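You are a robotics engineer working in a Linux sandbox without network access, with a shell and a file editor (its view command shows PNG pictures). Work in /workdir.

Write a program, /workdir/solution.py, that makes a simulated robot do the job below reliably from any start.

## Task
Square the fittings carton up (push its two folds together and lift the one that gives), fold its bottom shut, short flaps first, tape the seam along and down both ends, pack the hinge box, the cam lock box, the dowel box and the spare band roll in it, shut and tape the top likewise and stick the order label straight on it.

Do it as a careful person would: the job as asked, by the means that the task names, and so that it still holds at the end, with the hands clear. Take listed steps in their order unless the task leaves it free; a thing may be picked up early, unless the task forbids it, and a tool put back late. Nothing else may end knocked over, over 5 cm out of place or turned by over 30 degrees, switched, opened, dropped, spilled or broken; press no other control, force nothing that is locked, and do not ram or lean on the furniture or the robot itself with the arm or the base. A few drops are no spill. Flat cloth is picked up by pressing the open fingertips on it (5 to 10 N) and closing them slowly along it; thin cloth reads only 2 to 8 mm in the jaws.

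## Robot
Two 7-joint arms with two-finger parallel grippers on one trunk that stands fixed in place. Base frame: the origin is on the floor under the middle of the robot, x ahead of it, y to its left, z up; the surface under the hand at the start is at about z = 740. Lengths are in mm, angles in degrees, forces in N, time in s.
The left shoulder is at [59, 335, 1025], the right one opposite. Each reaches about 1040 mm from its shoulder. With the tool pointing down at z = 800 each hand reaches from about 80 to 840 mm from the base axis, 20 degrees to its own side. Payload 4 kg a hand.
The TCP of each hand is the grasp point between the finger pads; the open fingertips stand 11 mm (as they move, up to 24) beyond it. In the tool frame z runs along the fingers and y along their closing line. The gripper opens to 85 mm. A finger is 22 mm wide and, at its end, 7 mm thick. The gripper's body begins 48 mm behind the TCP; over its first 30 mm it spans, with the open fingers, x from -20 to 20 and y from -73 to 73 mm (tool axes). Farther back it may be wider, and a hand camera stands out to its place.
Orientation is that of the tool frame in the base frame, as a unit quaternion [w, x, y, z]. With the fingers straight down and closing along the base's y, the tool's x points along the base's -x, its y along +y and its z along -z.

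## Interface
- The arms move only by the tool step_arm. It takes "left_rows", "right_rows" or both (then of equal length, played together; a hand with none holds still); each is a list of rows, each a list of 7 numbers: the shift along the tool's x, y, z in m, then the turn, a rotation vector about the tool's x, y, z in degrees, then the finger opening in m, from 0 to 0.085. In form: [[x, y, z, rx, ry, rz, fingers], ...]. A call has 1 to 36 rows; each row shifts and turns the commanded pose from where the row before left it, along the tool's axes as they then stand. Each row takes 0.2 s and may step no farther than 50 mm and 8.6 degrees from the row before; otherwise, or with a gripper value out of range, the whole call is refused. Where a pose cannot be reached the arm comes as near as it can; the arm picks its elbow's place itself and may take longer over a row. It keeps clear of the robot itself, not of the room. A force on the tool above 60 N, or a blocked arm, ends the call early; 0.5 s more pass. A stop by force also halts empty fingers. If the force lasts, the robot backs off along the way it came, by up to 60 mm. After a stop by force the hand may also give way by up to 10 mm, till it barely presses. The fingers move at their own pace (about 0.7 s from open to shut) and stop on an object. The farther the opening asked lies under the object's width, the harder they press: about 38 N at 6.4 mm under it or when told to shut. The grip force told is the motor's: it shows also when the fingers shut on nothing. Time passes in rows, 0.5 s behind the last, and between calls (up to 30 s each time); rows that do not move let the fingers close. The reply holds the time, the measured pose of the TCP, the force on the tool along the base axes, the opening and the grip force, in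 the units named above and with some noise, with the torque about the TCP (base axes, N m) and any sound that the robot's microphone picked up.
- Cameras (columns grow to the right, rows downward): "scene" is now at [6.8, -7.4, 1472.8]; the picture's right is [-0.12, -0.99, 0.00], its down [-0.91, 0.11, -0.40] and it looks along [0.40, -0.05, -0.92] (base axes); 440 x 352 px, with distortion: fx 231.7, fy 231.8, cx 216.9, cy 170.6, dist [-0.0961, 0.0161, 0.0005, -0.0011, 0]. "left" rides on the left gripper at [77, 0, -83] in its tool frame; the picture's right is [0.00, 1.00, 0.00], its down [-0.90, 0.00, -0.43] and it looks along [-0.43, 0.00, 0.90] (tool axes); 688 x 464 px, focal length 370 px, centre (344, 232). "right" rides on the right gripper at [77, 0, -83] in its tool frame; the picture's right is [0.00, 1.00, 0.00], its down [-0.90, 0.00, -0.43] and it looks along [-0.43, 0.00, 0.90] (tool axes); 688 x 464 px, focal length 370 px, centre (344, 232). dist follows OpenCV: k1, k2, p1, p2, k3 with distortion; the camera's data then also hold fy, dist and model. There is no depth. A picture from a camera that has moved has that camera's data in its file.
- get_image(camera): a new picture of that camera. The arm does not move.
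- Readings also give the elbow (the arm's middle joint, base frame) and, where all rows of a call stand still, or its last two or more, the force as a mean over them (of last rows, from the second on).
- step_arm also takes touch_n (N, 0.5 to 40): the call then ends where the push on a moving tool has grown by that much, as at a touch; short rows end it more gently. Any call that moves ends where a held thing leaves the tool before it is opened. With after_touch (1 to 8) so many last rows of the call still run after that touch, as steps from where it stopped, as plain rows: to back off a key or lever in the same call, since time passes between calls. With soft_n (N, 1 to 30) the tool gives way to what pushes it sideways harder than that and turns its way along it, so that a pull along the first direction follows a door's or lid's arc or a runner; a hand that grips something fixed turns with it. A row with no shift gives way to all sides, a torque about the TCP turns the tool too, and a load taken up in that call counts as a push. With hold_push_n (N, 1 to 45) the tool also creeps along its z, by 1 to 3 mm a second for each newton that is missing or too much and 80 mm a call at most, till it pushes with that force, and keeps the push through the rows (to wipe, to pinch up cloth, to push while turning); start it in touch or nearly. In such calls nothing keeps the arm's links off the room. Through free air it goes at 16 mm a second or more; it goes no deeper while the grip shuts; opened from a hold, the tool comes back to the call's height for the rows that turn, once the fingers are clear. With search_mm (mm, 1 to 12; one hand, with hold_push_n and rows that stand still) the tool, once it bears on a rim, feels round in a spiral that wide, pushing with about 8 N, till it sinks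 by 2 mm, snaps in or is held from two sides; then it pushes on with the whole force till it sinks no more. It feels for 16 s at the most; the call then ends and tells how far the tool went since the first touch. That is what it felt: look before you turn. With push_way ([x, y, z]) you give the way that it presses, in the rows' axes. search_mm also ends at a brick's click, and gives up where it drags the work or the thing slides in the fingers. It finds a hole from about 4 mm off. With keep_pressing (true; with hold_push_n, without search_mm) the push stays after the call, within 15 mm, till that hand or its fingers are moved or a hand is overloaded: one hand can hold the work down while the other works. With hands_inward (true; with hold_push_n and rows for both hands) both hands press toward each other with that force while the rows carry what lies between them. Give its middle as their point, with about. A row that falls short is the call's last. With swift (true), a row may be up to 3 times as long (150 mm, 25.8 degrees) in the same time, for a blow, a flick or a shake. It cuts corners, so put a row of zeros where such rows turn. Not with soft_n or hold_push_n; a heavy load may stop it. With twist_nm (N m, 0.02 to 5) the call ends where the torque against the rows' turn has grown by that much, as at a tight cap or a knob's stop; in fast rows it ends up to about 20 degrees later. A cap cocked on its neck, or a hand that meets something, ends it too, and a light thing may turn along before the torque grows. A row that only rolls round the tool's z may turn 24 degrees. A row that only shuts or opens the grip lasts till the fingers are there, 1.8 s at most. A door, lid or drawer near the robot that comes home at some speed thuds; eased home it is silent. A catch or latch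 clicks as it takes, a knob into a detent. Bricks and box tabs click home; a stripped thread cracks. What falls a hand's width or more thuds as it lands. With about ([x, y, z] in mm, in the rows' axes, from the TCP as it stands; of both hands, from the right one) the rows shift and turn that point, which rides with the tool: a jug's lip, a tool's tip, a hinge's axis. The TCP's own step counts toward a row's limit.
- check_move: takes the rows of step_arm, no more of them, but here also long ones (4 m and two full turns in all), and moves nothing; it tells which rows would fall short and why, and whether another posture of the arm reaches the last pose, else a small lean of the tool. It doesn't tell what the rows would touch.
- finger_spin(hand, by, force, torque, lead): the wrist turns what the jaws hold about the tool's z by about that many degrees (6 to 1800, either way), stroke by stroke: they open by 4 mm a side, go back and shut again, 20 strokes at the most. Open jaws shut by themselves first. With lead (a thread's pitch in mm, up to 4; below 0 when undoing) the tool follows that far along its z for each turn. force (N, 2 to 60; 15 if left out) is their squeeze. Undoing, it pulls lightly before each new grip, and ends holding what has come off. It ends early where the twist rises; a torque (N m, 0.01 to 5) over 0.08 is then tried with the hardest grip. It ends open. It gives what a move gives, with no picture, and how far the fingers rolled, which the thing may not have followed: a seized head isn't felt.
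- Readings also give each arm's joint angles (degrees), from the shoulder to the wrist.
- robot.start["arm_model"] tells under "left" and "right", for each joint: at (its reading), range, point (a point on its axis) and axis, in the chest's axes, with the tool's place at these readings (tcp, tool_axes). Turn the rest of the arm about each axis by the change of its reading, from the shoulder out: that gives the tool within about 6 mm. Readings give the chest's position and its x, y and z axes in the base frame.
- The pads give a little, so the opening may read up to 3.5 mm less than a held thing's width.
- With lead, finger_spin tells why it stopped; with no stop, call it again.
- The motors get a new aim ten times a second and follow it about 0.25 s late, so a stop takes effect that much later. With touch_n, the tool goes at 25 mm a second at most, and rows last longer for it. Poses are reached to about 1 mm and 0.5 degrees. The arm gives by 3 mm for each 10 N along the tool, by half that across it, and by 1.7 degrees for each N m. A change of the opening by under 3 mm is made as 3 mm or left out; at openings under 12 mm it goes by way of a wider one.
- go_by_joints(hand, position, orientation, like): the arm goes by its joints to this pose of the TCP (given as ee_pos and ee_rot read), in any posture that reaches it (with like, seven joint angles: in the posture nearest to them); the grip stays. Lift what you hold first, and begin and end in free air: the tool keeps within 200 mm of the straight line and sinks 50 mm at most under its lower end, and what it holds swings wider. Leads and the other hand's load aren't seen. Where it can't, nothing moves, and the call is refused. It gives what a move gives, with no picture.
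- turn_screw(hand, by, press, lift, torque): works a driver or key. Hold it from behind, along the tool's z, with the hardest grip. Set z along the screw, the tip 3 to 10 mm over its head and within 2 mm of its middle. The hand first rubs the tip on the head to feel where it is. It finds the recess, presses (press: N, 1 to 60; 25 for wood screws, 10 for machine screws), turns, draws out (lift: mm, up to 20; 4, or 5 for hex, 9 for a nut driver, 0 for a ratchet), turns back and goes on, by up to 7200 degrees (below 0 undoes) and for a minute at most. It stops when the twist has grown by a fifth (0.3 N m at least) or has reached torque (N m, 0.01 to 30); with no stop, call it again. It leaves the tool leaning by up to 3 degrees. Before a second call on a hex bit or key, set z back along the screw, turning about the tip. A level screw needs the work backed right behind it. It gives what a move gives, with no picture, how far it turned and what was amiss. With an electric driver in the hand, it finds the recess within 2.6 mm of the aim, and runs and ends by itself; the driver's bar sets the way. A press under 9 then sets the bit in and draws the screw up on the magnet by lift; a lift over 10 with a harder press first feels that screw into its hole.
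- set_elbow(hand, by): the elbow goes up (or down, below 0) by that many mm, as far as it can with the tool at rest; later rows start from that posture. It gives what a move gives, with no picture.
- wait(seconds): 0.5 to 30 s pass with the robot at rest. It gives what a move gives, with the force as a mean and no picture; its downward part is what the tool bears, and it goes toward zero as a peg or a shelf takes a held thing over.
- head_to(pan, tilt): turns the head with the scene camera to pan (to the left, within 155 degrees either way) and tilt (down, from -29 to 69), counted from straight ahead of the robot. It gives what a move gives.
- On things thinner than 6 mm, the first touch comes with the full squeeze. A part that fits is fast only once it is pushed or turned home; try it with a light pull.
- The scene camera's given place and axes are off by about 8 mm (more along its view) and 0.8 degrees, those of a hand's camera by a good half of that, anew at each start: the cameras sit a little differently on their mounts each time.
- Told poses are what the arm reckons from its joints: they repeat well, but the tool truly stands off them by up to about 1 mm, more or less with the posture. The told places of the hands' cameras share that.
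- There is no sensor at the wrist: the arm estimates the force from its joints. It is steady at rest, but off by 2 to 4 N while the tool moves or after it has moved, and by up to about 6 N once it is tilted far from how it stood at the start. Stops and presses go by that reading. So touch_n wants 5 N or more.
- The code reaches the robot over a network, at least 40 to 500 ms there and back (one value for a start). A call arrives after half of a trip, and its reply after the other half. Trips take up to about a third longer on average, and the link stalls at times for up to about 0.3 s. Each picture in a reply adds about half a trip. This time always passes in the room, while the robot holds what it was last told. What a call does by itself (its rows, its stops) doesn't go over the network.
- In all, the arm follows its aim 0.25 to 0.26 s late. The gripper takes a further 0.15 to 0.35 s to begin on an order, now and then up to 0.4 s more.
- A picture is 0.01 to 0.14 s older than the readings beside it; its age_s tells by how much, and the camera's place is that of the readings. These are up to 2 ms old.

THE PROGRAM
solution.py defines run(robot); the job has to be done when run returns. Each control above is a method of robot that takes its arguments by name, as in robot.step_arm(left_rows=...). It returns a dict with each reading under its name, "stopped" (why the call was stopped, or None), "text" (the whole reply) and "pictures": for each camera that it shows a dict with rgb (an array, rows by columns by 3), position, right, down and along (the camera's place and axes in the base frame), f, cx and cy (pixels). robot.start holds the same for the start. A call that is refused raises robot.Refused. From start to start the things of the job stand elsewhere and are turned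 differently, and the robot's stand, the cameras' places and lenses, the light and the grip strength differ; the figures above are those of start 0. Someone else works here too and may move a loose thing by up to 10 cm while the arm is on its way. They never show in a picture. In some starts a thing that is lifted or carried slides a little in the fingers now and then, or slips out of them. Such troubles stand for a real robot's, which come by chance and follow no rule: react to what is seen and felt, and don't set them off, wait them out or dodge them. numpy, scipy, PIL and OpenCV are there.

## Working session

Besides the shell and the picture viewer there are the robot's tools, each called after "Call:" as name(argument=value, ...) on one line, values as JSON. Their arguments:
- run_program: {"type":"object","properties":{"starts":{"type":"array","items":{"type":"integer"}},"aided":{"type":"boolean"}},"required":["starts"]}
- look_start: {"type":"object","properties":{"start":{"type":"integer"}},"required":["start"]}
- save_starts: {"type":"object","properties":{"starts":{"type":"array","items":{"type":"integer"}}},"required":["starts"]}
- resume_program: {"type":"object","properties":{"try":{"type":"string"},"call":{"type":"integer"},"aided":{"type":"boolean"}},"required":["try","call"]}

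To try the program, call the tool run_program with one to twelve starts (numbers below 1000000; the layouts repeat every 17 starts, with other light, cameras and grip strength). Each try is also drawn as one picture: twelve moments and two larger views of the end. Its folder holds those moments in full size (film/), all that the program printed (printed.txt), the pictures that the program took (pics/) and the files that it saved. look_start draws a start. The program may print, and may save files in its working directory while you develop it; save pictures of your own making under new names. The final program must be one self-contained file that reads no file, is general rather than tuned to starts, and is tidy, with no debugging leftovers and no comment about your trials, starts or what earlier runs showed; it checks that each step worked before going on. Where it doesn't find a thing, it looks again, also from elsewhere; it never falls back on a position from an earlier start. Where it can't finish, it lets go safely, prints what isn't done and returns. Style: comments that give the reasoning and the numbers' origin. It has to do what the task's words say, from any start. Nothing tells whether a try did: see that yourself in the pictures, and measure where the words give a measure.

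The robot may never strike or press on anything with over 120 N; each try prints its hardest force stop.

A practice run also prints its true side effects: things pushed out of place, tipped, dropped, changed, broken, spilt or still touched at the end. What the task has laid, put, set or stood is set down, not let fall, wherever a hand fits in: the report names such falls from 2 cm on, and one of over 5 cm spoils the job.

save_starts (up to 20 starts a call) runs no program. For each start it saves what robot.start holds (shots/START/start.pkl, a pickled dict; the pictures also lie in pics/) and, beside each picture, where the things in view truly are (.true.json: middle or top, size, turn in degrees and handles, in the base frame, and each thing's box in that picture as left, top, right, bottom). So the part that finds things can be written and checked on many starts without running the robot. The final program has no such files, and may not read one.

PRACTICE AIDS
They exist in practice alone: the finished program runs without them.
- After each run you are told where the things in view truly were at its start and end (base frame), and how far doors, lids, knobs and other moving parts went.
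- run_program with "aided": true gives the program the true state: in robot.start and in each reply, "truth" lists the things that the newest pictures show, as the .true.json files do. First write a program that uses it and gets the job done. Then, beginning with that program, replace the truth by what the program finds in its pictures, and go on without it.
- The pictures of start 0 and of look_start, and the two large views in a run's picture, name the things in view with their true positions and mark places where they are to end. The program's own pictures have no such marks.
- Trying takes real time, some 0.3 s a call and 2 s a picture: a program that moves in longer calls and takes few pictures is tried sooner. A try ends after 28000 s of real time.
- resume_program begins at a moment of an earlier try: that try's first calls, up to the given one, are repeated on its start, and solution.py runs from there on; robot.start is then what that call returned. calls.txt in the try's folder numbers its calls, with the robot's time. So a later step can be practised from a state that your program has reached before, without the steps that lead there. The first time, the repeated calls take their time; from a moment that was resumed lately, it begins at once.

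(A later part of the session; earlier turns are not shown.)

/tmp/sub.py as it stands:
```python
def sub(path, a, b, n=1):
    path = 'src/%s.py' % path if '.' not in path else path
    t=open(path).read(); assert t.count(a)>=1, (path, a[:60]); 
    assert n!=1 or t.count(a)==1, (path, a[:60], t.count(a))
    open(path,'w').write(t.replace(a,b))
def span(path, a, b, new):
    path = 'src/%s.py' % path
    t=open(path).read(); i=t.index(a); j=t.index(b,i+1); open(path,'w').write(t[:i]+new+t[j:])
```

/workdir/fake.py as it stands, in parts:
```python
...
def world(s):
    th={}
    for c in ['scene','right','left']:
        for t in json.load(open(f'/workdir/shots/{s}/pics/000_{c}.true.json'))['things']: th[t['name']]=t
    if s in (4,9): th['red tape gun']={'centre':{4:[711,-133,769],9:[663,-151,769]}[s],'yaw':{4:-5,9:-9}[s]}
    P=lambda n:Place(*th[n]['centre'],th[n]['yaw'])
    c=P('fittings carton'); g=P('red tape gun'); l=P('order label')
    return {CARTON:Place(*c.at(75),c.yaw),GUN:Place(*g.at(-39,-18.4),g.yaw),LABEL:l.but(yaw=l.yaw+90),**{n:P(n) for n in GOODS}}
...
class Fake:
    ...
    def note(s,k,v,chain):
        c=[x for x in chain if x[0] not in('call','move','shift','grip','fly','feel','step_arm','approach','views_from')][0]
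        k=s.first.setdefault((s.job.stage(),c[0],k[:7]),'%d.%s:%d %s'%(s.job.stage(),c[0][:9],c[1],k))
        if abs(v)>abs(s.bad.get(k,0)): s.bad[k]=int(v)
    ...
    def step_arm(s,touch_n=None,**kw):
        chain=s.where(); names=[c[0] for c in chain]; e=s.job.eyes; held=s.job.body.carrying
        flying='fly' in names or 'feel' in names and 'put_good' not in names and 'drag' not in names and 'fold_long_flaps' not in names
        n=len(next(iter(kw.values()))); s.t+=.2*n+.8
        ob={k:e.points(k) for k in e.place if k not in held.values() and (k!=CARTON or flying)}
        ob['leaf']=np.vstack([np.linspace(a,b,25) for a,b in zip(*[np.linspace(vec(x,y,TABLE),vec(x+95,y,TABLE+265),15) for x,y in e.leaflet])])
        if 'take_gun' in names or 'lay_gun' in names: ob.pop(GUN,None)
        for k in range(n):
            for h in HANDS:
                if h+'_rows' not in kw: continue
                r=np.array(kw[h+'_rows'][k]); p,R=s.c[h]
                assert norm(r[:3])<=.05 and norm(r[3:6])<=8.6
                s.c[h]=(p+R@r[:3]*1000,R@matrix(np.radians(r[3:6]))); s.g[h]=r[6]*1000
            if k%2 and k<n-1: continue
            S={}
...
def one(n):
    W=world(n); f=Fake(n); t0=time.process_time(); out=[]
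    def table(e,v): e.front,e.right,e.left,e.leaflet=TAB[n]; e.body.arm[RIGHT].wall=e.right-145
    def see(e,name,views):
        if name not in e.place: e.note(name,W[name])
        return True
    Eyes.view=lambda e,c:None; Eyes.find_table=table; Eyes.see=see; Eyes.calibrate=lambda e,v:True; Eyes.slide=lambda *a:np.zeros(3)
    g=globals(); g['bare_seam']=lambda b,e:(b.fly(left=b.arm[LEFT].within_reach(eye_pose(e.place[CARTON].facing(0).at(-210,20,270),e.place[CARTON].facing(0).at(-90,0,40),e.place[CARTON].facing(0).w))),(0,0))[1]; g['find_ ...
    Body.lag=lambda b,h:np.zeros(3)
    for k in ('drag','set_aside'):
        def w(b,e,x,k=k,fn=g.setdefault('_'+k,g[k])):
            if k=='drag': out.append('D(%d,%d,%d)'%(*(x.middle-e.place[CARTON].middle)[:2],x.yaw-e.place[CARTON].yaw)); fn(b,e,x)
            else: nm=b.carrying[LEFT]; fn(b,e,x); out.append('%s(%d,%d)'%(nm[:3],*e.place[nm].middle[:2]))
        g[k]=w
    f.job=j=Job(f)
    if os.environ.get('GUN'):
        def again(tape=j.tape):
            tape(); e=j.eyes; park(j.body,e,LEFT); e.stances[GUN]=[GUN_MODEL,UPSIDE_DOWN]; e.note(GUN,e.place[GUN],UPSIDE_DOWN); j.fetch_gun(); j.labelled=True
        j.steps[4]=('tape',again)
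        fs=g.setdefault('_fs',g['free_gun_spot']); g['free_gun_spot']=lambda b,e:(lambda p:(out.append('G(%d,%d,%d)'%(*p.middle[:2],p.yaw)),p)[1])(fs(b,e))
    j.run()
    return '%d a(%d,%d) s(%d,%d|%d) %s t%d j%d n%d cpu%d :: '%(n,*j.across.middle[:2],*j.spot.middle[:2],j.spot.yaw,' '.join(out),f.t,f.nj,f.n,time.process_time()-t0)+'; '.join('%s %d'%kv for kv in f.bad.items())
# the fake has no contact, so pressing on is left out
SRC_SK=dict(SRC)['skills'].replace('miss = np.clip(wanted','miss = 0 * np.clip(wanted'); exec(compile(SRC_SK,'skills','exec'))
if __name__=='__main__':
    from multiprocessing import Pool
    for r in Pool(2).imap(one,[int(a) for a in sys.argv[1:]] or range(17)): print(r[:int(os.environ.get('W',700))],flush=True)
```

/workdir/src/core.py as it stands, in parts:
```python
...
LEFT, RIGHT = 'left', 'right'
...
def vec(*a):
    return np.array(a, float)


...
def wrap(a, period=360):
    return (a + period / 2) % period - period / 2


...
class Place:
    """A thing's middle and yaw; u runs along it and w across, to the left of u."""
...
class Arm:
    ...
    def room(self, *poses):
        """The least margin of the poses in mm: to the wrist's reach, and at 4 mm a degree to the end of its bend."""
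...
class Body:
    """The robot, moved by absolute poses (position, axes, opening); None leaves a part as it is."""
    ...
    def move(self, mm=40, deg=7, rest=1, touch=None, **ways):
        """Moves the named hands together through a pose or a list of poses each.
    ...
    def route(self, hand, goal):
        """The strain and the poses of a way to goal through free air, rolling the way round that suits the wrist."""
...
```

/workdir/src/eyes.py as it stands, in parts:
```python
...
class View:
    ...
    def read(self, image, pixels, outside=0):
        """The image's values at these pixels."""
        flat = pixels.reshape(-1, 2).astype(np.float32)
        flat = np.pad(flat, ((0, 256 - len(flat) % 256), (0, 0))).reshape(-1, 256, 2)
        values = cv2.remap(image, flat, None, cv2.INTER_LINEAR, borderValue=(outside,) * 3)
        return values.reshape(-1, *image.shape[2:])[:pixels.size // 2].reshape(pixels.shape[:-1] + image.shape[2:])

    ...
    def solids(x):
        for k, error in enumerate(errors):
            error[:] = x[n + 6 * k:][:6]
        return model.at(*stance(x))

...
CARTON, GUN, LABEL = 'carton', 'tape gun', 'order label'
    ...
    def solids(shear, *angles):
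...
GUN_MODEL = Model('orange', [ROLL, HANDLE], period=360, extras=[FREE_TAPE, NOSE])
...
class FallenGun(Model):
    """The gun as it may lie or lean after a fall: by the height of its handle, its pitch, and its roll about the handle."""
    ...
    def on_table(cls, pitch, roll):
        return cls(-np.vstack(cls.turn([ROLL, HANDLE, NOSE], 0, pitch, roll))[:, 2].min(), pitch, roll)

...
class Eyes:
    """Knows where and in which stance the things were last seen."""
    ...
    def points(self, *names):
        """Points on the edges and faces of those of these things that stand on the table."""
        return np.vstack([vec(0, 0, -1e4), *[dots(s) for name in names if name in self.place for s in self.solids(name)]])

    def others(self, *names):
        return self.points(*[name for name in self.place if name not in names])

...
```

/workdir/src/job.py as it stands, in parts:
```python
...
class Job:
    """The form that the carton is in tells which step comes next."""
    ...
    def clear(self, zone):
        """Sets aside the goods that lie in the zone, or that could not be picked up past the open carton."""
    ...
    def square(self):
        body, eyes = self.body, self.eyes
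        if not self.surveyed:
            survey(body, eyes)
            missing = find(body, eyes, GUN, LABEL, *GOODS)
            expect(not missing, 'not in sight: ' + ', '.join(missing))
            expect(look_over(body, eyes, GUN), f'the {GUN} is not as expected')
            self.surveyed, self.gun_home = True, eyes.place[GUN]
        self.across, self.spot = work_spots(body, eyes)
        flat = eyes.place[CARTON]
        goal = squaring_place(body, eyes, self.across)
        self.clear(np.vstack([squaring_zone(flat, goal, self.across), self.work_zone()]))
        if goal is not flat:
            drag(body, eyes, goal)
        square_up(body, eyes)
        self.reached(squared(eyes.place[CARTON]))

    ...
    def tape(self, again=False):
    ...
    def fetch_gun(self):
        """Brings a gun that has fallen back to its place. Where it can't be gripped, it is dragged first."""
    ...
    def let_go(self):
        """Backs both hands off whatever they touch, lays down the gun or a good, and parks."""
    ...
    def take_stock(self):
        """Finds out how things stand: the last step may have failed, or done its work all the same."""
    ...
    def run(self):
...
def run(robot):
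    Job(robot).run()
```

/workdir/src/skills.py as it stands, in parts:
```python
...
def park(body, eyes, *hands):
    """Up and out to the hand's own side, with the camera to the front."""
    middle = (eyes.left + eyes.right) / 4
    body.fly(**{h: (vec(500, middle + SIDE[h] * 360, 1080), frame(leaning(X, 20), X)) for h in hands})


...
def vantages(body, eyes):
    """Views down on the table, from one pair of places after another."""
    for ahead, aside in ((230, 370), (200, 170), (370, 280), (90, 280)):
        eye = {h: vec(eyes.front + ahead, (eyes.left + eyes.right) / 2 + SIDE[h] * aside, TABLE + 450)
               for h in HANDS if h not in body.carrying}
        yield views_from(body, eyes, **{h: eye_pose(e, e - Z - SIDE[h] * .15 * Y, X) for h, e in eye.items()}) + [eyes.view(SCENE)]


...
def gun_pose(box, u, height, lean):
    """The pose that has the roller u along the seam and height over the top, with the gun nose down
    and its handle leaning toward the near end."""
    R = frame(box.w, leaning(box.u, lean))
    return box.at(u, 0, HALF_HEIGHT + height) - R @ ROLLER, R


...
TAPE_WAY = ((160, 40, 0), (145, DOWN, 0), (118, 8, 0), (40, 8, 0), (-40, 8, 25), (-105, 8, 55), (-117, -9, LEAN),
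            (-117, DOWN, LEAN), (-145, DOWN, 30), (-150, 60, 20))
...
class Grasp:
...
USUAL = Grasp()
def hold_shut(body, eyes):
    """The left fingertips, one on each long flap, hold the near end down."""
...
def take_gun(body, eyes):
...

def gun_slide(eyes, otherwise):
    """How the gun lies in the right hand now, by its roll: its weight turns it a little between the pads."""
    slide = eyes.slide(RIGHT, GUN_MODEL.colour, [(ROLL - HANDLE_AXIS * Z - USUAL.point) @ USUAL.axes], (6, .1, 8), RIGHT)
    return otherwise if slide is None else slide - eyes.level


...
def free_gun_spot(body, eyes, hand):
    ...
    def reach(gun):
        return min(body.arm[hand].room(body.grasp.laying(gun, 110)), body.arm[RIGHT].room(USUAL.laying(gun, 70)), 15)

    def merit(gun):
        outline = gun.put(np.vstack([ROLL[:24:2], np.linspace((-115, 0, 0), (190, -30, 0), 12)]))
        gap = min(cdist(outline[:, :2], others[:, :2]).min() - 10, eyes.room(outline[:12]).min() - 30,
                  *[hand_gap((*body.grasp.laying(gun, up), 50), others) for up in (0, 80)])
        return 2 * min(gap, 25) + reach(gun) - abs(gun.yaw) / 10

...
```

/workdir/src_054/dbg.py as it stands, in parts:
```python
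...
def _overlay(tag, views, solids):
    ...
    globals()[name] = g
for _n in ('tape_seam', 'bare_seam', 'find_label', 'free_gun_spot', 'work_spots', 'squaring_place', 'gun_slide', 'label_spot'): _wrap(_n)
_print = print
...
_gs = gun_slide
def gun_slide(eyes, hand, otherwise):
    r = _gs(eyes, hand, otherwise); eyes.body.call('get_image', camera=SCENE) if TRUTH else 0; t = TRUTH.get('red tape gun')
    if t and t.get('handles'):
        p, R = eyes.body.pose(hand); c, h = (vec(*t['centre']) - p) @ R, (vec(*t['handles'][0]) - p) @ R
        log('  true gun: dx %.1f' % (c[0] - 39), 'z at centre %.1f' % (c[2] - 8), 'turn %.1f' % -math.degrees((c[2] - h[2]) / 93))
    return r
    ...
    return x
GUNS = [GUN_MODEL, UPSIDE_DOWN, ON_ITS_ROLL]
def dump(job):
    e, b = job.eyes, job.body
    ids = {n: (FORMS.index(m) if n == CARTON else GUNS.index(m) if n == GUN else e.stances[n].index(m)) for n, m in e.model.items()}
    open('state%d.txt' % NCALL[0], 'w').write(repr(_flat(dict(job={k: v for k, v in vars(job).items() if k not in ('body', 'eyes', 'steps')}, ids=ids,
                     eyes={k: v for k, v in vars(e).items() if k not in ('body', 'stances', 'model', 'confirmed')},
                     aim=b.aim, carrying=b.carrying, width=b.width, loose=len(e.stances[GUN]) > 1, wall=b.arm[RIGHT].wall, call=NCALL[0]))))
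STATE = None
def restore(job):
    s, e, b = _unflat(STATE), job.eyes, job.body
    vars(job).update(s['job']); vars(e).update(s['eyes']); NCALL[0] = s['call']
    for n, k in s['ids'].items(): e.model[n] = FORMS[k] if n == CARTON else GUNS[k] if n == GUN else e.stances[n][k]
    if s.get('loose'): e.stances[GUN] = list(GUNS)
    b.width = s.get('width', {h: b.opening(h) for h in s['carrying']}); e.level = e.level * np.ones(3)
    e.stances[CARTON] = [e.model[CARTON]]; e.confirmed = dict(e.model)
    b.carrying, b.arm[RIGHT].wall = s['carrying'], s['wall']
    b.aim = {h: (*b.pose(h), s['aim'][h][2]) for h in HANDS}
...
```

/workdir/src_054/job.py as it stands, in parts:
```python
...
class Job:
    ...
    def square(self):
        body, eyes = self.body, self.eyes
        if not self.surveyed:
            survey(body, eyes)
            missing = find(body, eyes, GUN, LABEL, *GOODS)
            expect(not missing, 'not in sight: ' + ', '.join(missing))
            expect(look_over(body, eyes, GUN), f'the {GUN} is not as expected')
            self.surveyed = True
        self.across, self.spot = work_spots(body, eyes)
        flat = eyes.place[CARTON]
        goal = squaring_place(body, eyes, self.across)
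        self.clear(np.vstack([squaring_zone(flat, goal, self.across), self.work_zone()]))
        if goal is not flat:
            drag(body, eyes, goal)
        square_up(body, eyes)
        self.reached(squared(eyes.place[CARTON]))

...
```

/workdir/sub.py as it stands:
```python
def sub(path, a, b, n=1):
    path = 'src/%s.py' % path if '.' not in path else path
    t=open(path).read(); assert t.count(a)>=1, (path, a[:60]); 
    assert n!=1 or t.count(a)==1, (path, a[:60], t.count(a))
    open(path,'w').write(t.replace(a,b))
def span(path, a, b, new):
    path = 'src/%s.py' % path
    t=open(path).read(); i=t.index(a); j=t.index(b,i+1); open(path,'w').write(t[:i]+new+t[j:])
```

```bash
cd /workdir && cat > ed.py <<'E'
from sub import *
sub('job', "            self.surveyed, self.gun_home = True, eyes.place[GUN]\n", "            self.surveyed = True\n        self.gun_home = eyes.place[GUN]\n")
sub('dbg', "def gun_slide(eyes, hand, otherwise):\n    r = _gs(eyes, hand, otherwise);", "def gun_slide(eyes, otherwise):\n    hand = RIGHT; r = _gs(eyes, otherwise);")
sub('dbg', "GUNS = [GUN_MODEL, UPSIDE_DOWN, ON_ITS_ROLL]\n", '''_sfg = Eyes.see_fallen_gun
def _dbg_sfg(self, views, near):
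    SHARES.clear(); t0 = time.process_time(); ok = _sfg(self, views, near); t = TRUTH.get('red tape gun')
    log('  fallen', ok, 'near', F(near), 'sh', F(100 * vec(*sorted(SHARES)[::-1][:5])), *([F(self.place[GUN].middle), 'y%.0f' % wrap(self.place[GUN].yaw), F(self.model[GUN].values)] if ok else []),
        'true %s y%d t%s' % (F(t['centre']), t['yaw'], t.get('tilt')) if t else '', 'cpu %.1f' % (time.process_time() - t0))
    _overlay('fal' + ('' if ok else '_NO'), views, self.solids(GUN) if ok else [])
    return ok
Eyes.see_fallen_gun = _dbg_sfg
_lg = lift_gun
def lift_gun(body, eyes, hand, grasp):
    log('  lift', hand, grasp.quarter, grasp.pitch); _lg(body, eyes, hand, grasp)
''')
sub('dbg', "GUNS.index(m) if n == GUN else e.stances[n].index(m))", "0 if n == GUN else e.stances[n].index(m))")
sub('dbg', "loose=len(e.stances[GUN]) > 1, ", "")
sub('dbg', "GUNS[k] if n == GUN else ", "")
sub('dbg', "    if s.get('loose'): e.stances[GUN] = list(GUNS)\n", "    b.grasp = USUAL\n")
sub('dbg', "'free_gun_spot', ", "'free_gun_spot', 'pick_gun_up', ")
t=open('fake.py').read()
i=t.index("    if os.environ.get('GUN'):"); j=t.index("    j.run()")
t=t[:i]+'''    if os.environ.get('GUN'):
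        rng=np.random.default_rng(n+int(os.environ['GUN']))
        def again(tape=j.tape):
            tape(); e=j.eyes; park(j.body,e,LEFT); park(j.body,e,RIGHT); home=e.place[GUN]
            for pitch,roll in ((0,0),(0,180),(-20,270),(7,90)):
                while 1:
                    e.note(GUN,Place(*home.middle+(*rng.normal(0,70,2)+(40,60),0),rng.uniform(-180,180)),FallenGun.on_table(pitch,roll)); P=e.points(GUN)[1:]
                    if cdist(P,e.others(GUN)).min()>6 and e.room(P[:200]).min()>0: break
                out.append('\\n  [%d,%d y%d r%d]'%(*e.place[GUN].middle[:2],e.place[GUN].yaw,roll)); last[:]=[e.place[GUN],e.model[GUN]]; j.fetch_gun()
            j.labelled=True
        j.steps[4]=('tape',again); last=[]
        def ffg(b,e): e.note(GUN,*last); vantage=next(vantages(b,e))
        def lg(b,e,h,gr,fn=g.setdefault('_lg',g['lift_gun'])): out.append('%s%d/%d'%(h[0],gr.quarter,gr.pitch)); fn(b,e,h,gr)
        def dg(b,e,fn=g.setdefault('_dg',g['drag_gun'])):
            out.append('DRAG'); fn(b,e); last[0]=Place(*j.gun_home.middle,last[0].yaw)
        def fs(b,e,h,fn=g.setdefault('_fs',g['free_gun_spot'])):
            p=fn(b,e,h); out.append('G(%d,%d,%d)'%(*p.middle[:2],p.yaw)); last[:]=[p,FallenGun.on_table(0,0)]; return p
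        g.update(find_fallen_gun=ffg,lift_gun=lg,drag_gun=dg,free_gun_spot=fs); Body.opening=lambda b,h:25 if sys._getframe(1).f_code.co_name=='pick_gun_up' else b.now[h+'_opening']
'''+t[j:]
t=t.replace("if 'take_gun' in names or 'lay_gun' in names: ob.pop(GUN,None)","if set(names)&{'take_gun','lay_gun','pick_gun_up','drag_gun'}: ob.pop(GUN,None)")
t=t.replace("out.append('%s(%d,%d)'%(nm[:3],*e.place[nm].middle[:2]))","out.append('%s(%d,%d,%d)'%(nm[:3],*e.place[nm].middle[:2],e.place[nm].yaw))")
open('fake.py','w').write(t)
E
python3 ed.py; time W=420 python3 fake.py
```

```text
0 a(514,20) s(502,140|-15) spa(355,412,0) dow(367,316,0) cam(451,424,0) hin(571,412,0) t1215 j30 n422 cpu15 :: 10.park:8 l miss q57 33; 10.settle:412 l miss q57 39
1 a(618,180) s(594,180|-15) dow(471,636,0) cam(471,540,0) D(0,89,-57) t1128 j23 n385 cpu14 :: 
2 a(634,140) s(622,160|-15) spa(511,572,0) hin(547,416,0) t1111 j22 n378 cpu12 :: 
3 a(603,40) s(567,160|-20) hin(636,476,0) D(75,15,15) t1117 j30 n380 cpu12 :: 
4 a(630,140) s(630,140|-15) dow(567,632,0) t1072 j19 n360 cpu11 :: 
5 a(603,100) s(567,180|-15) hin(456,484,0) cam(576,484,0) dow(588,388,0) t1169 j23 n399 cpu13 :: 
6 a(639,120) s(591,160|-20) dow(504,576,0) cam(588,504,0) D(-15,45,-5) t1121 j19 n380 cpu13 :: 
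7 a(637,120) s(601,120|-25) dow(514,552,0) t1107 j25 n373 cpu12 :: 
8 a(630,100) s(594,180|-15) dow(471,484,0) hin(483,376,0) cam(579,484,0) spa(639,388,0) D(45,15,-8) t1209 j25 n418 cpu15 :: 
9 a(634,140) s(622,160|-15)  t1050 j21 n351 cpu11 :: 
10 a(589,80) s(589,160|-20) cam(478,360,0) t1120 j26 n381 cpu12 :: 
11 a(637,120) s(601,120|-25) dow(514,408,0) t1083 j24 n362 cpu11 :: 
12 a(578,40) s(530,160|-15) cam(419,372,0) hin(635,468,0) t1164 j33 n403 cpu14 :: 
13 a(634,120) s(598,120|-25) hin(547,524,0) t1095 j25 n369 cpu12 :: 
14 a(629,100) s(617,160|-15) cam(458,368,0) dow(446,548,0) D(45,90,-6) t1145 j26 n390 cpu13 :: 
15 a(618,120) s(618,140|-20) spa(507,428,0) cam(603,440,0) hin(723,428,0) dow(783,332,90) D(75,135,-3) t1179 j19 n408 cpu14 :: 10.park:8 l miss q57 13; 10.settle:412 l miss q57 23
16 a(617,80) s(569,180|-15) hin(554,544,0) cam(530,412,0) t1147 j30 n394 cpu13 :: 
real	1m59.781s
user	3m45.700s
sys	0m1.364s
```

```bash
cd /workdir && python3 - <<'E'
t=open('fake.py').read()
t=t.replace("    W=world(n); f=Fake(n)","""    W=world(n)
    if os.environ.get('MOVE'): W[GUN]=Place(480,-246,740,-63) if n==0 else Place(*W[GUN].middle+(0,90,0),W[GUN].yaw-40)
    f=Fake(n)""")
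open('fake.py','w').write(t)
E
MOVE=1 W=420 python3 fake.py 0 15 5 8; time GUN=1 W=1100 python3 fake.py 0 2 3 6 10 15
```

```text
0 a(562,100) s(526,160|-15) spa(355,412,0) dow(367,316,0) cam(451,424,0) hin(571,412,0) D(75,90,0) t1219 j33 n424 cpu15 :: 0.drag:97 r tape #0 -4; 4.lift_gun:432 r order#27 2; 5.lay_gun:447 r order#27 -3; 9.lift_gun:432 r order#27 -1; 10.lay_gun:447 r order#27 -3; 10.stick_lab:885 l miss q5 15
15 a(630,100) s(618,140|-20) cam(519,440,0) hin(639,428,0) dow(699,332,0) t1145 j18 n393 cpu11 :: 0.square_up:133 r tape #2 -3; 10.park:8 l miss q57 13; 10.settle:412 l miss q57 23
5 a(603,80) s(567,160|-15) cam(432,484,0) dow(540,484,0) D(75,75,0) t1124 j23 n386 cpu12 :: 
8 a(630,100) s(594,180|-15) dow(471,484,0) hin(483,376,0) cam(579,484,0) spa(639,388,0) D(75,120,-8) t1186 j25 n412 cpu14 :: 0.drag:97 r tape #1 -3
0 a(514,20) s(502,140|-15) spa(355,412,0) dow(367,316,0) cam(451,424,0) hin(571,412,0) r0/0 
  [527,-209 y-128 r0] r0/0 
  [411,-204 y-27 r180] r2/0 G(337,-284,0) r0/10 
  [465,-226 y17 r270] r1/0 G(337,-354,0) r0/10 
  [523,-265 y13 r90] r3/0 G(337,-354,0) r0/10 t855 j19 n301 cpu15 :: 5.hand_gun_:649 hands -15
2 a(634,140) s(622,160|-15) spa(511,572,0) hin(547,416,0) r0/0 
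  [791,-290 y108 r0] r0/0 
  [609,-143 y-24 r180] r2/0 G(493,-194,0) r0/0 
  [507,-127 y84 r270] r1/0 G(493,-159,0) r0/0 
  [716,-125 y-179 r90] r3/0 G(493,-194,0) r0/0 t773 j16 n264 cpu13 :: 5.hand_gun_:649 hands -16; 5.hand_gun_:655 r wall 8
3 a(603,40) s(567,160|-20) hin(636,476,0) D(75,15,15) r0/0 
  [529,-250 y171 r0] r0/0 
  [621,-352 y-44 r180] r2/0 G(390,-267,0) r0/0 
  [531,-227 y133 r270] r1/0 G(390,-267,0) r0/0 
  [592,-221 y-8 r90] r3/0 G(390,-302,0) r0/0 t771 j19 n263 cpu13 :: 5.hand_gun_:649 hands -15
6 a(639,120) s(591,160|-20) dow(504,576,0) cam(588,504,0) D(-15,45,-5) r0/0 
  [550,-167 y134 r0] r0/0 
  [569,-101 y-79 r180] r2/0 G(474,-202,0) r0/0 
  [620,-200 y1 r270] r1/0 G(474,-167,0) r0/0 
  [661,-229 y105 r90] r3/0 G(474,-202,0) r0/0 t783 j13 n268 cpu13 :: 5.hand_gun_:649 hands -15
10 a(589,80) s(589,160|-20) cam(478,360,0) r0/0 
  [591,-108 y36 r0] r0/0 
  [553,-224 y154 r180] r2/0 G(436,-226,0) r0/0 
  [628,-207 y161 r270] r1/10 G(436,-261,0) r0/0 
  [636,-212 y-130 r90] r3/0 G(436,-261,0) r0/0 t784 j16 n265 cpu13 :: 5.hand_gun_:649 hands -15
15 a(618,120) s(618,140|-20) spa(507,428,0) cam(603,440,0) hin(723,428,0) dow(783,332,90) D(75,135,-3) r0/0 
  [611,-245 y-146 r0] r0/0 
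  [725,-162 y-172 r180] r2/10 G(489,-233,0) r0/0 
  [604,-280 y68 r270] r1/0 G(489,-338,0) r0/0 
  [639,-211 y58 r90] r3/0 G(489,-373,0) r0/0 t851 j13 n295 cpu14 :: 5.hand_gun_:649 hands -15
real	0m44.049s
user	1m23.462s
sys	0m0.239s
```

```bash
cd /workdir && sed -n 645,650p src/skills.py; cat > ed.py <<'E'
from sub import *
sub('skills', "return 2 * min(gap, 25) + reach(gun) - abs(gun.yaw) / 10", "return 2 * min(gap, 25) + min(gap, 60) / 3 + reach(gun) - abs(gun.yaw) / 10 - abs(gun.middle[0] - eyes.front - 150) / 10")
E
python3 ed.py
cat > src/rec.py <<'E'
_tape = Job.tape
def _to(self):
    body, eyes = self.body, self.eyes
    if not hasattr(self, 'n'):
        self.n = 0; self.rng = int(body.now['left_ee_pos'][0] * 1000) % 1000
    self.n += 1
    if self.n > 4:
        self.labelled = True; return
    rng = np.random.default_rng(self.rng + self.n)
    box = hold_shut(body, eyes)
    take_gun(body, eyes)
    way = body.route(RIGHT, gun_pose(box, *TAPE_WAY[0]))[1]
    k = int(rng.integers(0, 5))
    if k: body.move(mm=48, deg=8.4, rest=0, right=way[:k])
    del body.carrying[RIGHT]; body.move(rest=0, right=(None, None, 30)); log('DROP', k)
    try: body.move(mm=48, deg=8.4, right=way[k])
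    except Trouble: pass
    self.let_go()
    self.take_stock()
    log('RECOVERED')
Job.tape = _to
E
./mk.sh core eyes skills job dbg rec
```

```text
    hanging = Place(550, eyes.place[CARTON].middle[1] - 220, TABLE, 90 * SIDE[taker]), 370, 90, 0
    taken = (*grasp.pose(*hanging), 50)
    body.fly(**{giver: body.grasp.pose(*hanging)})
    body.fly(**{taker: [shifted(taken, -110 * taken[1][:, 2]), taken]})
    body.feel(**{taker: taken})
    body.grip(taker, 0)
```

Call:
run_program(starts=[4,7,9,11,13,10], aided=true)

```text
start 4: the program ran to its end; ended at 1751 s after 616 calls; force stops 0; side effects: none; picture: runs/055_start4/film.png
truly, at the start (base frame, mm): fittings carton middle [629.0, 211.0, 742.0], turned -83.0 degrees; hinge box middle [844.0, 366.0, 757.0], turned -37.0 degrees; fittings carton inside top [587.0, 206.0, 818.0], turned -83.0 degrees; cam lock box middle [747.0, 531.0, 755.0], turned 127.0 degrees; dowel box middle [624.0, 387.0, 756.0], turned -2.0 degrees; spare band roll middle [651.0, 558.0, 751.0], turned 14.0 degrees; order label middle [643.0, -290.0, 815.0], turned -121.0 degrees; fittings carton back bottom flap middle [561.0, 52.0, 751.0], turned to 0.0 degrees (shut 90.0, open 0.0); fittings carton right bottom flap middle [569.0, 18.0, 744.0], turned to -0.0 degrees (shut 90.0, open 0.0); fittings carton front bottom flap middle [544.0, 201.0, 742.0], turned to 0.0 degrees (shut 90.0, open 0.0); fittings carton left bottom flap middle [543.0, 236.0, 748.0], turned to 0.0 degrees (shut 90.0, open 0.0); fittings carton back wall middle [647.0, 62.0, 751.0], turned to 178.0 degrees (shut 90.0, open 0.0); fittings carton left wall middle [625.0, 246.0, 748.0], turned to 2.0 degrees (shut 90.0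, open 0.0); fittings carton left top flap middle [707.0, 256.0, 748.0], turned to 0.0 degrees (shut 90.0, open 0.0); fittings carton front top flap middle [715.0, 221.0, 742.0], turned to 0.0 degrees (shut 90.0, open 0.0)
truly, at the end (base frame, mm): fittings carton middle [590.0, 65.0, 864.0], turned -17.0 degrees; hinge box middle [850.0, 382.0, 757.0], turned -18.0 degrees; cam lock box middle [747.0, 531.0, 755.0], turned 127.0 degrees; dowel box middle [572.0, 629.0, 756.0], turned 0.0 degrees; spare band roll middle [651.0, 558.0, 751.0], turned 14.0 degrees; order label middle [643.0, -290.0, 815.0], turned -121.0 degrees; fittings carton back bottom flap middle [628.0, 183.0, 935.0], turned to 52.9 degrees (shut 90.0, open 0.0); fittings carton left bottom flap middle [542.0, 159.0, 910.0], turned to 87.9 degrees (shut 90.0, open 0.0); fittings carton left wall middle [506.0, 171.0, 864.0], turned to 88.9 degrees (shut 90.0, open 0.0); fittings carton back wall middle [637.0, 212.0, 864.0], turned to 91.1 degrees (shut 90.0, open 0.0); order label dispenser middle [686.0, -316.0, 777.0], turned -121.0 degrees; fittings carton front bottom flap middle [598.0, 94.0, 935.0], turned to 52.9 degrees (shut 90.0, open 0.0); fittings carton left top flap middle [506.0, 171.0, 782.0], turned to -0.0 degrees (shut 90.0, open 0.0); fittings carton right bottom flap middle [684.0, 118.0, 910.0], turned to 87.9 degrees (shut 90.0, open 0.0); fittings carton back top flap middle [637.0, 213.0, 778.0], turned to -1.4 degrees (shut 90.0, open 0.0); fittings carton right wall middle [720.0, 106.0, 864.0], turned to 88.9 degrees (shut 90.0, open 0.0)
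truly, parts that move: fittings carton back bottom flap turns from 90 (shut) to 0 (open) degrees: 0 at the start, 0 to 90.3 on the way, 52.9 at the end; fittings carton right bottom flap turns from 90 (shut) to 0 (open) degrees: -0 at the start, -0 to 124.5 on the way, 87.9 at the end; fittings carton front bottom flap turns from 90 (shut) to 0 (open) degrees: 0 at the start, 0 to 90.5 on the way, 52.9 at the end; fittings carton left bottom flap turns from 90 (shut) to 0 (open) degrees: 0 at the start, 0 to 128.3 on the way, 87.9 at the end; fittings carton back wall turns from 90 (shut) to 0 (open) degrees: 178 at the start, 45 to 178 on the way, 91.1 at the end; fittings carton left wall turns from 90 (shut) to 0 (open) degrees: 2 at the start, 2 to 135 on the way, 88.9 at the end; fittings carton left top flap turns from 90 (shut) to 0 (open) degrees: 0 at the start, 0 to 0 on the way, -0 at the end; fittings carton front top flap turns from 90 (shut) to 0 (open) degrees: 0 at the start, -1 to 3.2 on the way, 1.4 at the end
Trying to tape the bottom: the tape gun is not back in its place.
Trying to tape the bottom: the right hand did not get where it was sent.
Trying to tape the bottom: the right hand did not get where it was sent.
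Trying to tape the bottom: the right hand did not get where it was sent.
Trying to tape the bottom: the right hand did not get where it was sent.
Trying to tape the bottom: the right hand did not get where it was sent.
Not done: tape the bottom; turn it over; stand it upright; pack it and fold the short top flaps; fold the long top flaps; tape the top; stick the label on.

start 7: the program ran to its end; ended at 2112 s after 803 calls; force stops 0; side effects: none; picture: runs/055_start7/film.png
truly, at the start (base frame, mm): fittings carton middle [572.0, 152.0, 742.0], turned -93.0 degrees; hinge box middle [675.0, 403.0, 757.0], turned -143.0 degrees; fittings carton inside top [530.0, 154.0, 818.0], turned -93.0 degrees; cam lock box middle [534.0, 429.0, 755.0], turned 67.0 degrees; dowel box middle [538.0, 318.0, 756.0], turned 161.0 degrees; spare band roll middle [861.0, 281.0, 751.0], turned 56.0 degrees; order label middle [546.0, -393.0, 815.0], turned -82.0 degrees; fittings carton back bottom flap middle [478.0, 7.0, 751.0], turned to 0.0 degrees (shut 90.0, open 0.0); fittings carton left bottom flap middle [492.0, 192.0, 748.0], turned to 0.0 degrees (shut 90.0, open 0.0); fittings carton left wall middle [574.0, 187.0, 748.0], turned to 2.0 degrees (shut 90.0, open 0.0); fittings carton back wall middle [564.0, 2.0, 751.0], turned to 178.0 degrees (shut 90.0, open 0.0); fittings carton left top flap middle [656.0, 183.0, 748.0], turned to 0.0 degrees (shut 90.0, open 0.0); fittings carton front bottom flap middle [486.0, 157.0, 742.0], turned to 0.0 degrees (shut 90.0, open 0.0); fittings carton front top flap middle [658.0, 147.0, 742.0], turned to 0.0 degrees (shut 90.0, open 0.0); fittings carton back top flap middle [650.0, -2.0,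 751.0], turned to 0.0 degrees (shut 90.0, open 0.0); red tape gun middle [618.0, -245.0, 769.0], turned 0.0 degrees
truly, at the end (base frame, mm): hinge box middle [675.0, 403.0, 757.0], turned -143.0 degrees; fittings carton inside top [358.0, 399.0, 197.0], turned 50.0 degrees; cam lock box middle [534.0, 429.0, 755.0], turned 67.0 degrees; dowel box middle [510.0, 532.0, 756.0], turned -180.0 degrees; spare band roll middle [909.0, 378.0, 751.0], turned 69.0 degrees; order label middle [546.0, -393.0, 815.0], turned -82.0 degrees; order label dispenser middle [596.0, -386.0, 777.0], turned -82.0 degrees; red tape gun middle [621.0, -245.0, 769.0], turned 0.0 degrees
truly, parts that move: fittings carton back bottom flap turns from 90 (shut) to 0 (open) degrees: 0 at the start, 0 to 90.3 on the way, 52.1 at the end; fittings carton left bottom flap turns from 90 (shut) to 0 (open) degrees: 0 at the start, 0 to 125.5 on the way, 87.1 at the end; fittings carton left wall turns from 90 (shut) to 0 (open) degrees: 2 at the start, 2 to 135 on the way, 89.8 at the end; fittings carton back wall turns from 90 (shut) to 0 (open) degrees: 178 at the start, 45 to 178 on the way, 90.2 at the end; fittings carton left top flap turns from 90 (shut) to 0 (open) degrees: 0 at the start, 0 to 0 on the way, -0 at the end; fittings carton front bottom flap turns from 90 (shut) to 0 (open) degrees: 0 at the start, 0 to 90.6 on the way, 50.3 at the end; fittings carton front top flap turns from 90 (shut) to 0 (open) degrees: 0 at the start, -0.4 to 4.2 on the way, 1.4 at the end; fittings carton back top flap turns from 90 (shut) to 0 (open) degrees: 0 at the start, -0.3 to 0.7 on the way, 0.1 at the end
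Trying to tape the bottom: the tape gun is not back in its place.
Trying to tape the bottom: the tape gun is not back in its place.
Trying to tape the bottom: the tape gun is not back in its place.
Trying to tape the bottom: the carton is not as expected.
Trying to tape the bottom: the carton is in none of the forms that it should have.
Trying to tape the bottom: the carton is in none of the forms that it should have.
Not done: tape the bottom; turn it over; stand it upright; pack it and fold the short top flaps; fold the long top flaps; tape the top; stick the label on.

start 9: the program ran to its end; ended at 2397 s after 975 calls; force stops 0; side effects: none; picture: runs/055_start9/film.png
truly, at the start (base frame, mm): fittings carton middle [685.0, 230.0, 742.0], turned -94.0 degrees; hinge box middle [732.0, 509.0, 757.0], turned 8.0 degrees; fittings carton inside top [643.0, 233.0, 818.0], turned -94.0 degrees; cam lock box middle [624.0, 459.0, 755.0], turned -88.0 degrees; dowel box middle [540.0, 439.0, 756.0], turned -41.0 degrees; spare band roll middle [541.0, 608.0, 751.0], turned -155.0 degrees; order label middle [733.0, -338.0, 815.0], turned -76.0 degrees; fittings carton left bottom flap middle [605.0, 271.0, 748.0], turned to 0.0 degrees (shut 90.0, open 0.0); fittings carton right bottom flap middle [591.0, 51.0, 744.0], turned to -0.0 degrees (shut 90.0, open 0.0); fittings carton front bottom flap middle [599.0, 236.0, 742.0], turned to 0.0 degrees (shut 90.0, open 0.0); fittings carton back bottom flap middle [589.0, 86.0, 751.0], turned to 0.0 degrees (shut 90.0, open 0.0); fittings carton left wall middle [687.0, 265.0, 748.0], turned to 2.0 degrees (shut 90.0, open 0.0)
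truly, at the end (base frame, mm): fittings carton middle [587.0, 93.0, 864.0], turned -10.0 degrees; hinge box middle [728.0, 514.0, 757.0], turned 12.0 degrees; fittings carton inside top [601.0, 168.0, 906.0], turned -10.0 degrees; cam lock box middle [624.0, 459.0, 755.0], turned -88.0 degrees; dowel box middle [540.0, 439.0, 756.0], turned -41.0 degrees; spare band roll middle [541.0, 608.0, 751.0], turned -155.0 degrees; order label middle [733.0, -338.0, 815.0], turned -76.0 degrees; fittings carton back bottom flap middle [614.0, 213.0, 935.0], turned to 53.1 degrees (shut 90.0, open 0.0); fittings carton left bottom flap middle [530.0, 180.0, 909.0], turned to 88.6 degrees (shut 90.0, open 0.0); fittings carton back wall middle [619.0, 243.0, 864.0], turned to 92.0 degrees (shut 90.0, open 0.0); fittings carton left wall middle [493.0, 188.0, 864.0], turned to 88.0 degrees (shut 90.0, open 0.0); fittings carton front bottom flap middle [592.0, 123.0, 935.0], turned to 53.0 degrees (shut 90.0, open 0.0); fittings carton right bottom flap middle [676.0, 156.0, 909.0], turned to 88.6 degrees (shut 90.0, open 0.0); fittings carton back top flap middle [619.0, 243.0, 778.0], turned to 0.3 degrees (shut 90.0, open 0.0); fittings carton left top flap middle [493.0, 188.0, 782.0], turned to -0.0 degrees (shut 90.0, open 0.0); fittings carton right wall middle [713.0, 148.0, 864.0], turned to 88.0 degrees (shut 90.0, open 0.0)
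truly, parts that move: fittings carton left bottom flap turns from 90 (shut) to 0 (open) degrees: 0 at the start, 0 to 130 on the way, 88.6 at the end; fittings carton right bottom flap turns from 90 (shut) to 0 (open) degrees: -0 at the start, -0 to 126.1 on the way, 88.6 at the end; fittings carton front bottom flap turns from 90 (shut) to 0 (open) degrees: 0 at the start, 0 to 90.6 on the way, 53 at the end; fittings carton back bottom flap turns from 90 (shut) to 0 (open) degrees: 0 at the start, 0 to 90.3 on the way, 53.1 at the end; fittings carton left wall turns from 90 (shut) to 0 (open) degrees: 2 at the start, 2 to 135 on the way, 88 at the end; fittings carton left top flap turns from 90 (shut) to 0 (open) degrees: 0 at the start, 0 to 0 on the way, -0 at the end; fittings carton back wall turns from 90 (shut) to 0 (open) degrees: 178 at the start, 45 to 178 on the way, 92 at the end; fittings carton back top flap turns from 90 (shut) to 0 (open) degrees: 0 at the start, -0.6 to 0.7 on the way, 0.3 at the end
Trying to tape the bottom: the tape gun slipped out of the fingers.
Trying to tape the bottom: the tape gun is not back in its place.
Trying to tape the bottom: the tape gun is not back in its place.
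Trying to tape the bottom: the tape gun is not back in its place.
Trying to tape the bottom: the tape gun is not back in its place.
Trying to tape the bottom: the tape gun is not back in its place.
Not done: tape the bottom; turn it over; stand it upright; pack it and fold the short top flaps; fold the long top flaps; tape the top; stick the label on.

start 11: the program ran to its end; ended at 1379 s after 587 calls; force stops 0; side effects: none; picture: runs/055_start11/film.png
truly, at the start (base frame, mm): fittings carton middle [631.0, 148.0, 742.0], turned -89.0 degrees; hinge box middle [779.0, 408.0, 757.0], turned 142.0 degrees; fittings carton inside top [589.0, 148.0, 818.0], turned -89.0 degrees; cam lock box middle [645.0, 463.0, 755.0], turned -108.0 degrees; dowel box middle [577.0, 328.0, 756.0], turned 143.0 degrees; spare band roll middle [497.0, 513.0, 751.0], turned 25.0 degrees; order label middle [698.0, -332.0, 815.0], turned -94.0 degrees; fittings carton back bottom flap middle [547.0, -3.0, 751.0], turned to 0.0 degrees (shut 90.0, open 0.0); fittings carton back wall middle [633.0, -2.0, 751.0], turned to 178.0 degrees (shut 90.0, open 0.0); red tape gun middle [647.0, -178.0, 769.0], turned -4.0 degrees; fittings carton left bottom flap middle [548.0, 182.0, 748.0], turned to 0.0 degrees (shut 90.0, open 0.0); fittings carton front bottom flap middle [544.0, 147.0, 742.0], turned to 0.0 degrees (shut 90.0, open 0.0); fittings carton left wall middle [630.0, 183.0, 748.0], turned to 2.0 degrees (shut 90.0, open 0.0); fittings carton back top flap middle [720.0, 0.0, 751.0], turned to 0.0 degrees (shut 90.0, open 0.0); fittings carton left top flap middle [712.0, 185.0, 748.0], turned to 0.0 degrees (shut 90.0, open 0.0)
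truly, at the end (base frame, mm): fittings carton middle [566.0, 73.0, 864.0], turned -19.0 degrees; hinge box middle [779.0, 408.0, 757.0], turned 142.0 degrees; cam lock box middle [645.0, 463.0, 755.0], turned -108.0 degrees; dowel box middle [523.0, 404.0, 756.0], turned 180.0 degrees; spare band roll middle [497.0, 513.0, 751.0], turned 25.0 degrees; order label middle [698.0, -332.0, 815.0], turned -94.0 degrees; fittings carton back bottom flap middle [606.0, 189.0, 935.0], turned to 52.8 degrees (shut 90.0, open 0.0); fittings carton left bottom flap middle [521.0, 169.0, 910.0], turned to 87.2 degrees (shut 90.0, open 0.0); fittings carton back wall middle [615.0, 218.0, 864.0], turned to 90.1 degrees (shut 90.0, open 0.0); fittings carton left wall middle [485.0, 182.0, 864.0], turned to 89.9 degrees (shut 90.0, open 0.0); fittings carton front bottom flap middle [576.0, 101.0, 935.0], turned to 52.9 degrees (shut 90.0, open 0.0); fittings carton right bottom flap middle [660.0, 122.0, 910.0], turned to 87.2 degrees (shut 90.0, open 0.0); fittings carton left top flap middle [485.0, 182.0, 782.0], turned to -0.0 degrees (shut 90.0, open 0.0); fittings carton back top flap middle [615.0, 218.0, 778.0], turned to 0.5 degrees (shut 90.0, open 0.0); order label dispenser middle [748.0, -336.0, 777.0], turned -94.0 degrees; fittings carton right wall middle [697.0, 109.0, 864.0], turned to 89.9 degrees (shut 90.0, open 0.0)
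truly, parts that move: fittings carton back bottom flap turns from 90 (shut) to 0 (open) degrees: 0 at the start, 0 to 90.3 on the way, 52.8 at the end; fittings carton back wall turns from 90 (shut) to 0 (open) degrees: 178 at the start, 45 to 178 on the way, 90.1 at the end; fittings carton left bottom flap turns from 90 (shut) to 0 (open) degrees: 0 at the start, 0 to 131.3 on the way, 87.2 at the end; fittings carton front bottom flap turns from 90 (shut) to 0 (open) degrees: 0 at the start, 0 to 90.6 on the way, 52.9 at the end; fittings carton left wall turns from 90 (shut) to 0 (open) degrees: 2 at the start, 2 to 135 on the way, 89.9 at the end; fittings carton back top flap turns from 90 (shut) to 0 (open) degrees: 0 at the start, -0.2 to 1 on the way, 0.5 at the end; fittings carton left top flap turns from 90 (shut) to 0 (open) degrees: 0 at the start, 0 to 0 on the way, -0 at the end; fittings carton front top flap turns from 90 (shut) to 0 (open) degrees: 0 at the start, -1 to 3.8 on the way, 1.5 at the end
Trying to tape the bottom: the right hand did not get where it was sent.
Trying to tape the bottom: the right hand did not get where it was sent.
Trying to tape the bottom: the right hand did not get where it was sent.
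Trying to tape the bottom: the tape gun is not in sight.
Trying to tape the bottom: the right hand did not get where it was sent.
Trying to tape the bottom: the right hand did not get where it was sent.
Not done: tape the bottom; turn it over; stand it upright; pack it and fold the short top flaps; fold the long top flaps; tape the top; stick the label on.

start 13: the program ran to its end; ended at 1248 s after 515 calls; force stops 0; side effects: none; picture: runs/055_start13/film.png
truly, at the start (base frame, mm): fittings carton middle [662.0, 140.0, 742.0], turned -75.0 degrees; hinge box middle [663.0, 331.0, 757.0], turned 22.0 degrees; fittings carton inside top [621.0, 129.0, 818.0], turned -75.0 degrees; cam lock box middle [483.0, 296.0, 755.0], turned 66.0 degrees; dowel box middle [502.0, 419.0, 756.0], turned -105.0 degrees; spare band roll middle [772.0, 479.0, 751.0], turned -138.0 degrees; order label middle [675.0, -428.0, 815.0], turned -95.0 degrees; fittings carton back bottom flap middle [617.0, -27.0, 751.0], turned to 0.0 degrees (shut 90.0, open 0.0); fittings carton right bottom flap middle [629.0, -60.0, 744.0], turned to -0.0 degrees (shut 90.0, open 0.0); fittings carton left bottom flap middle [573.0, 153.0, 748.0], turned to 0.0 degrees (shut 90.0, open 0.0); fittings carton left wall middle [653.0, 174.0, 748.0], turned to 2.0 degrees (shut 90.0, open 0.0); fittings carton front bottom flap middle [578.0, 118.0, 742.0], turned to 0.0 degrees (shut 90.0, open 0.0); red tape gun middle [608.0, -249.0, 769.0], turned -7.0 degrees; fittings carton back wall middle [700.0, -5.0, 751.0], turned to 178.0 degrees (shut 90.0, open 0.0); fittings carton left top flap middle [732.0, 195.0, 748.0], turned to 0.0 degrees (shut 90.0, open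 0.0); fittings carton front top flap middle [745.0, 162.0, 742.0], turned to 0.0 degrees (shut 90.0, open 0.0)
truly, at the end (base frame, mm): fittings carton middle [537.0, 59.0, 864.0], turned -25.0 degrees; hinge box middle [550.0, 524.0, 757.0], turned 0.0 degrees; fittings carton inside top [570.0, 128.0, 906.0], turned -25.0 degrees; cam lock box middle [483.0, 296.0, 755.0], turned 66.0 degrees; dowel box middle [502.0, 419.0, 756.0], turned -105.0 degrees; spare band roll middle [772.0, 479.0, 751.0], turned -138.0 degrees; order label middle [675.0, -428.0, 815.0], turned -95.0 degrees; fittings carton back bottom flap middle [590.0, 170.0, 935.0], turned to 52.8 degrees (shut 90.0, open 0.0); fittings carton left bottom flap middle [503.0, 160.0, 910.0], turned to 87.3 degrees (shut 90.0, open 0.0); fittings carton left wall middle [469.0, 176.0, 864.0], turned to 89.8 degrees (shut 90.0, open 0.0); fittings carton back wall middle [603.0, 198.0, 864.0], turned to 90.2 degrees (shut 90.0, open 0.0); fittings carton front bottom flap middle [550.0, 86.0, 935.0], turned to 52.9 degrees (shut 90.0, open 0.0); fittings carton right bottom flap middle [636.0, 97.0, 910.0], turned to 87.2 degrees (shut 90.0, open 0.0); fittings carton left top flap middle [469.0, 176.0, 782.0], turned to -0.0 degrees (shut 90.0, open 0.0); red tape gun middle [613.0, -249.0, 769.0], turned -7.0 degrees; fittings carton back top flap middle [603.0, 197.0, 778.0], turned to 0.4 degrees (shut 90.0, open 0.0)
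truly, parts that move: fittings carton back bottom flap turns from 90 (shut) to 0 (open) degrees: 0 at the start, 0 to 90.3 on the way, 52.8 at the end; fittings carton right bottom flap turns from 90 (shut) to 0 (open) degrees: -0 at the start, -0 to 121.2 on the way, 87.2 at the end; fittings carton left bottom flap turns from 90 (shut) to 0 (open) degrees: 0 at the start, 0 to 133 on the way, 87.3 at the end; fittings carton left wall turns from 90 (shut) to 0 (open) degrees: 2 at the start, 2 to 135 on the way, 89.8 at the end; fittings carton front bottom flap turns from 90 (shut) to 0 (open) degrees: 0 at the start, 0 to 90.6 on the way, 52.9 at the end; fittings carton back wall turns from 90 (shut) to 0 (open) degrees: 178 at the start, 45 to 178 on the way, 90.2 at the end; fittings carton left top flap turns from 90 (shut) to 0 (open) degrees: 0 at the start, 0 to 0 on the way, -0 at the end; fittings carton front top flap turns from 90 (shut) to 0 (open) degrees: 0 at the start, -0.7 to 3.6 on the way, 0.9 at the end
Trying to tape the bottom: the tape gun is not in sight.
The carton is packed, taped and labelled.

start 10: the program ran to its end; ended at 1327 s after 486 calls; force stops 0; side effects: pk band on the floor; picture: runs/055_start10/film.png
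truly, at the start (base frame, mm): fittings carton middle [565.0, 115.0, 742.0], turned -90.0 degrees; hinge box middle [520.0, 476.0, 757.0], turned -166.0 degrees; fittings carton inside top [523.0, 115.0, 818.0], turned -90.0 degrees; cam lock box middle [757.0, 216.0, 755.0], turned 80.0 degrees; dowel box middle [703.0, 437.0, 756.0], turned 179.0 degrees; spare band roll middle [425.0, 279.0, 751.0], turned -145.0 degrees; order label middle [602.0, -400.0, 815.0], turned -90.0 degrees; fittings carton back bottom flap middle [479.0, -35.0, 751.0], turned to 0.0 degrees (shut 90.0, open 0.0); fittings carton back wall middle [565.0, -35.0, 751.0], turned to 178.0 degrees (shut 90.0, open 0.0); fittings carton left bottom flap middle [483.0, 150.0, 748.0], turned to 0.0 degrees (shut 90.0, open 0.0); red tape gun middle [588.0, -245.0, 769.0], turned 0.0 degrees; fittings carton back top flap middle [651.0, -35.0, 751.0], turned to 0.0 degrees (shut 90.0, open 0.0); fittings carton left wall middle [565.0, 150.0, 748.0], turned to 2.0 degrees (shut 90.0, open 0.0); fittings carton front bottom flap middle [479.0, 115.0, 742.0], turned to 0.0 degrees (shut 90.0, open 0.0); fittings carton left top flap middle [647.0, 150.0, 748.0], turned to 0.0 degrees (shut 90.0, open 0.0); fittings carton front top flap middle [651.0, 115.0, 742.0], turned to 0.0 degrees (shut 90.0, open 0.0)
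truly, at the end (base frame, mm): fittings carton middle [453.0, 127.0, 864.0], turned -22.0 degrees; hinge box middle [520.0, 476.0, 757.0], turned -166.0 degrees; cam lock box middle [498.0, 372.0, 755.0], turned 0.0 degrees; dowel box middle [703.0, 437.0, 756.0], turned 179.0 degrees; spare band roll middle [34.0, 475.0, 11.0], turned 174.0 degrees; order label middle [602.0, -400.0, 815.0], turned -90.0 degrees; fittings carton back bottom flap middle [501.0, 241.0, 935.0], turned to 52.8 degrees (shut 90.0, open 0.0); fittings carton left bottom flap middle [415.0, 225.0, 910.0], turned to 87.5 degrees (shut 90.0, open 0.0); fittings carton back wall middle [512.0, 269.0, 864.0], turned to 90.5 degrees (shut 90.0, open 0.0); fittings carton front bottom flap middle [465.0, 155.0, 935.0], turned to 53.0 degrees (shut 90.0, open 0.0); fittings carton right bottom flap middle [551.0, 170.0, 910.0], turned to 87.4 degrees (shut 90.0, open 0.0); fittings carton left wall middle [379.0, 240.0, 864.0], turned to 89.5 degrees (shut 90.0, open 0.0); fittings carton right wall middle [587.0, 156.0, 864.0], turned to 89.5 degrees (shut 90.0, open 0.0); fittings carton back top flap middle [512.0, 268.0, 778.0], turned to 0.6 degrees (shut 90.0, open 0.0); order label dispenser middle [652.0, -400.0, 777.0], turned -90.0 degrees; fittings carton left top flap middle [379.0, 240.0, 782.0], turned to 0.0 degrees (shut 90.0, open 0.0)
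truly, parts that move: fittings carton back bottom flap turns from 90 (shut) to 0 (open) degrees: 0 at the start, 0 to 90.3 on the way, 52.8 at the end; fittings carton back wall turns from 90 (shut) to 0 (open) degrees: 178 at the start, 45 to 178 on the way, 90.5 at the end; fittings carton left bottom flap turns from 90 (shut) to 0 (open) degrees: 0 at the start, 0 to 134.2 on the way, 87.5 at the end; fittings carton back top flap turns from 90 (shut) to 0 (open) degrees: 0 at the start, -0.5 to 0.6 on the way, 0.6 at the end; fittings carton left wall turns from 90 (shut) to 0 (open) degrees: 2 at the start, 2 to 135 on the way, 89.5 at the end; fittings carton front bottom flap turns from 90 (shut) to 0 (open) degrees: 0 at the start, 0 to 90.5 on the way, 53 at the end; fittings carton left top flap turns from 90 (shut) to 0 (open) degrees: 0 at the start, 0 to 0 on the way, 0 at the end; fittings carton front top flap turns from 90 (shut) to 0 (open) degrees: 0 at the start, -1 to 3 on the way, 0.9 at the end
Trying to square the carton up: the cam lock box slipped out of the fingers.
Trying to tape the bottom: the carton is not as expected.
Trying to tape the bottom: the tape gun slipped out of the fingers.
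The carton is packed, taped and labelled.
```

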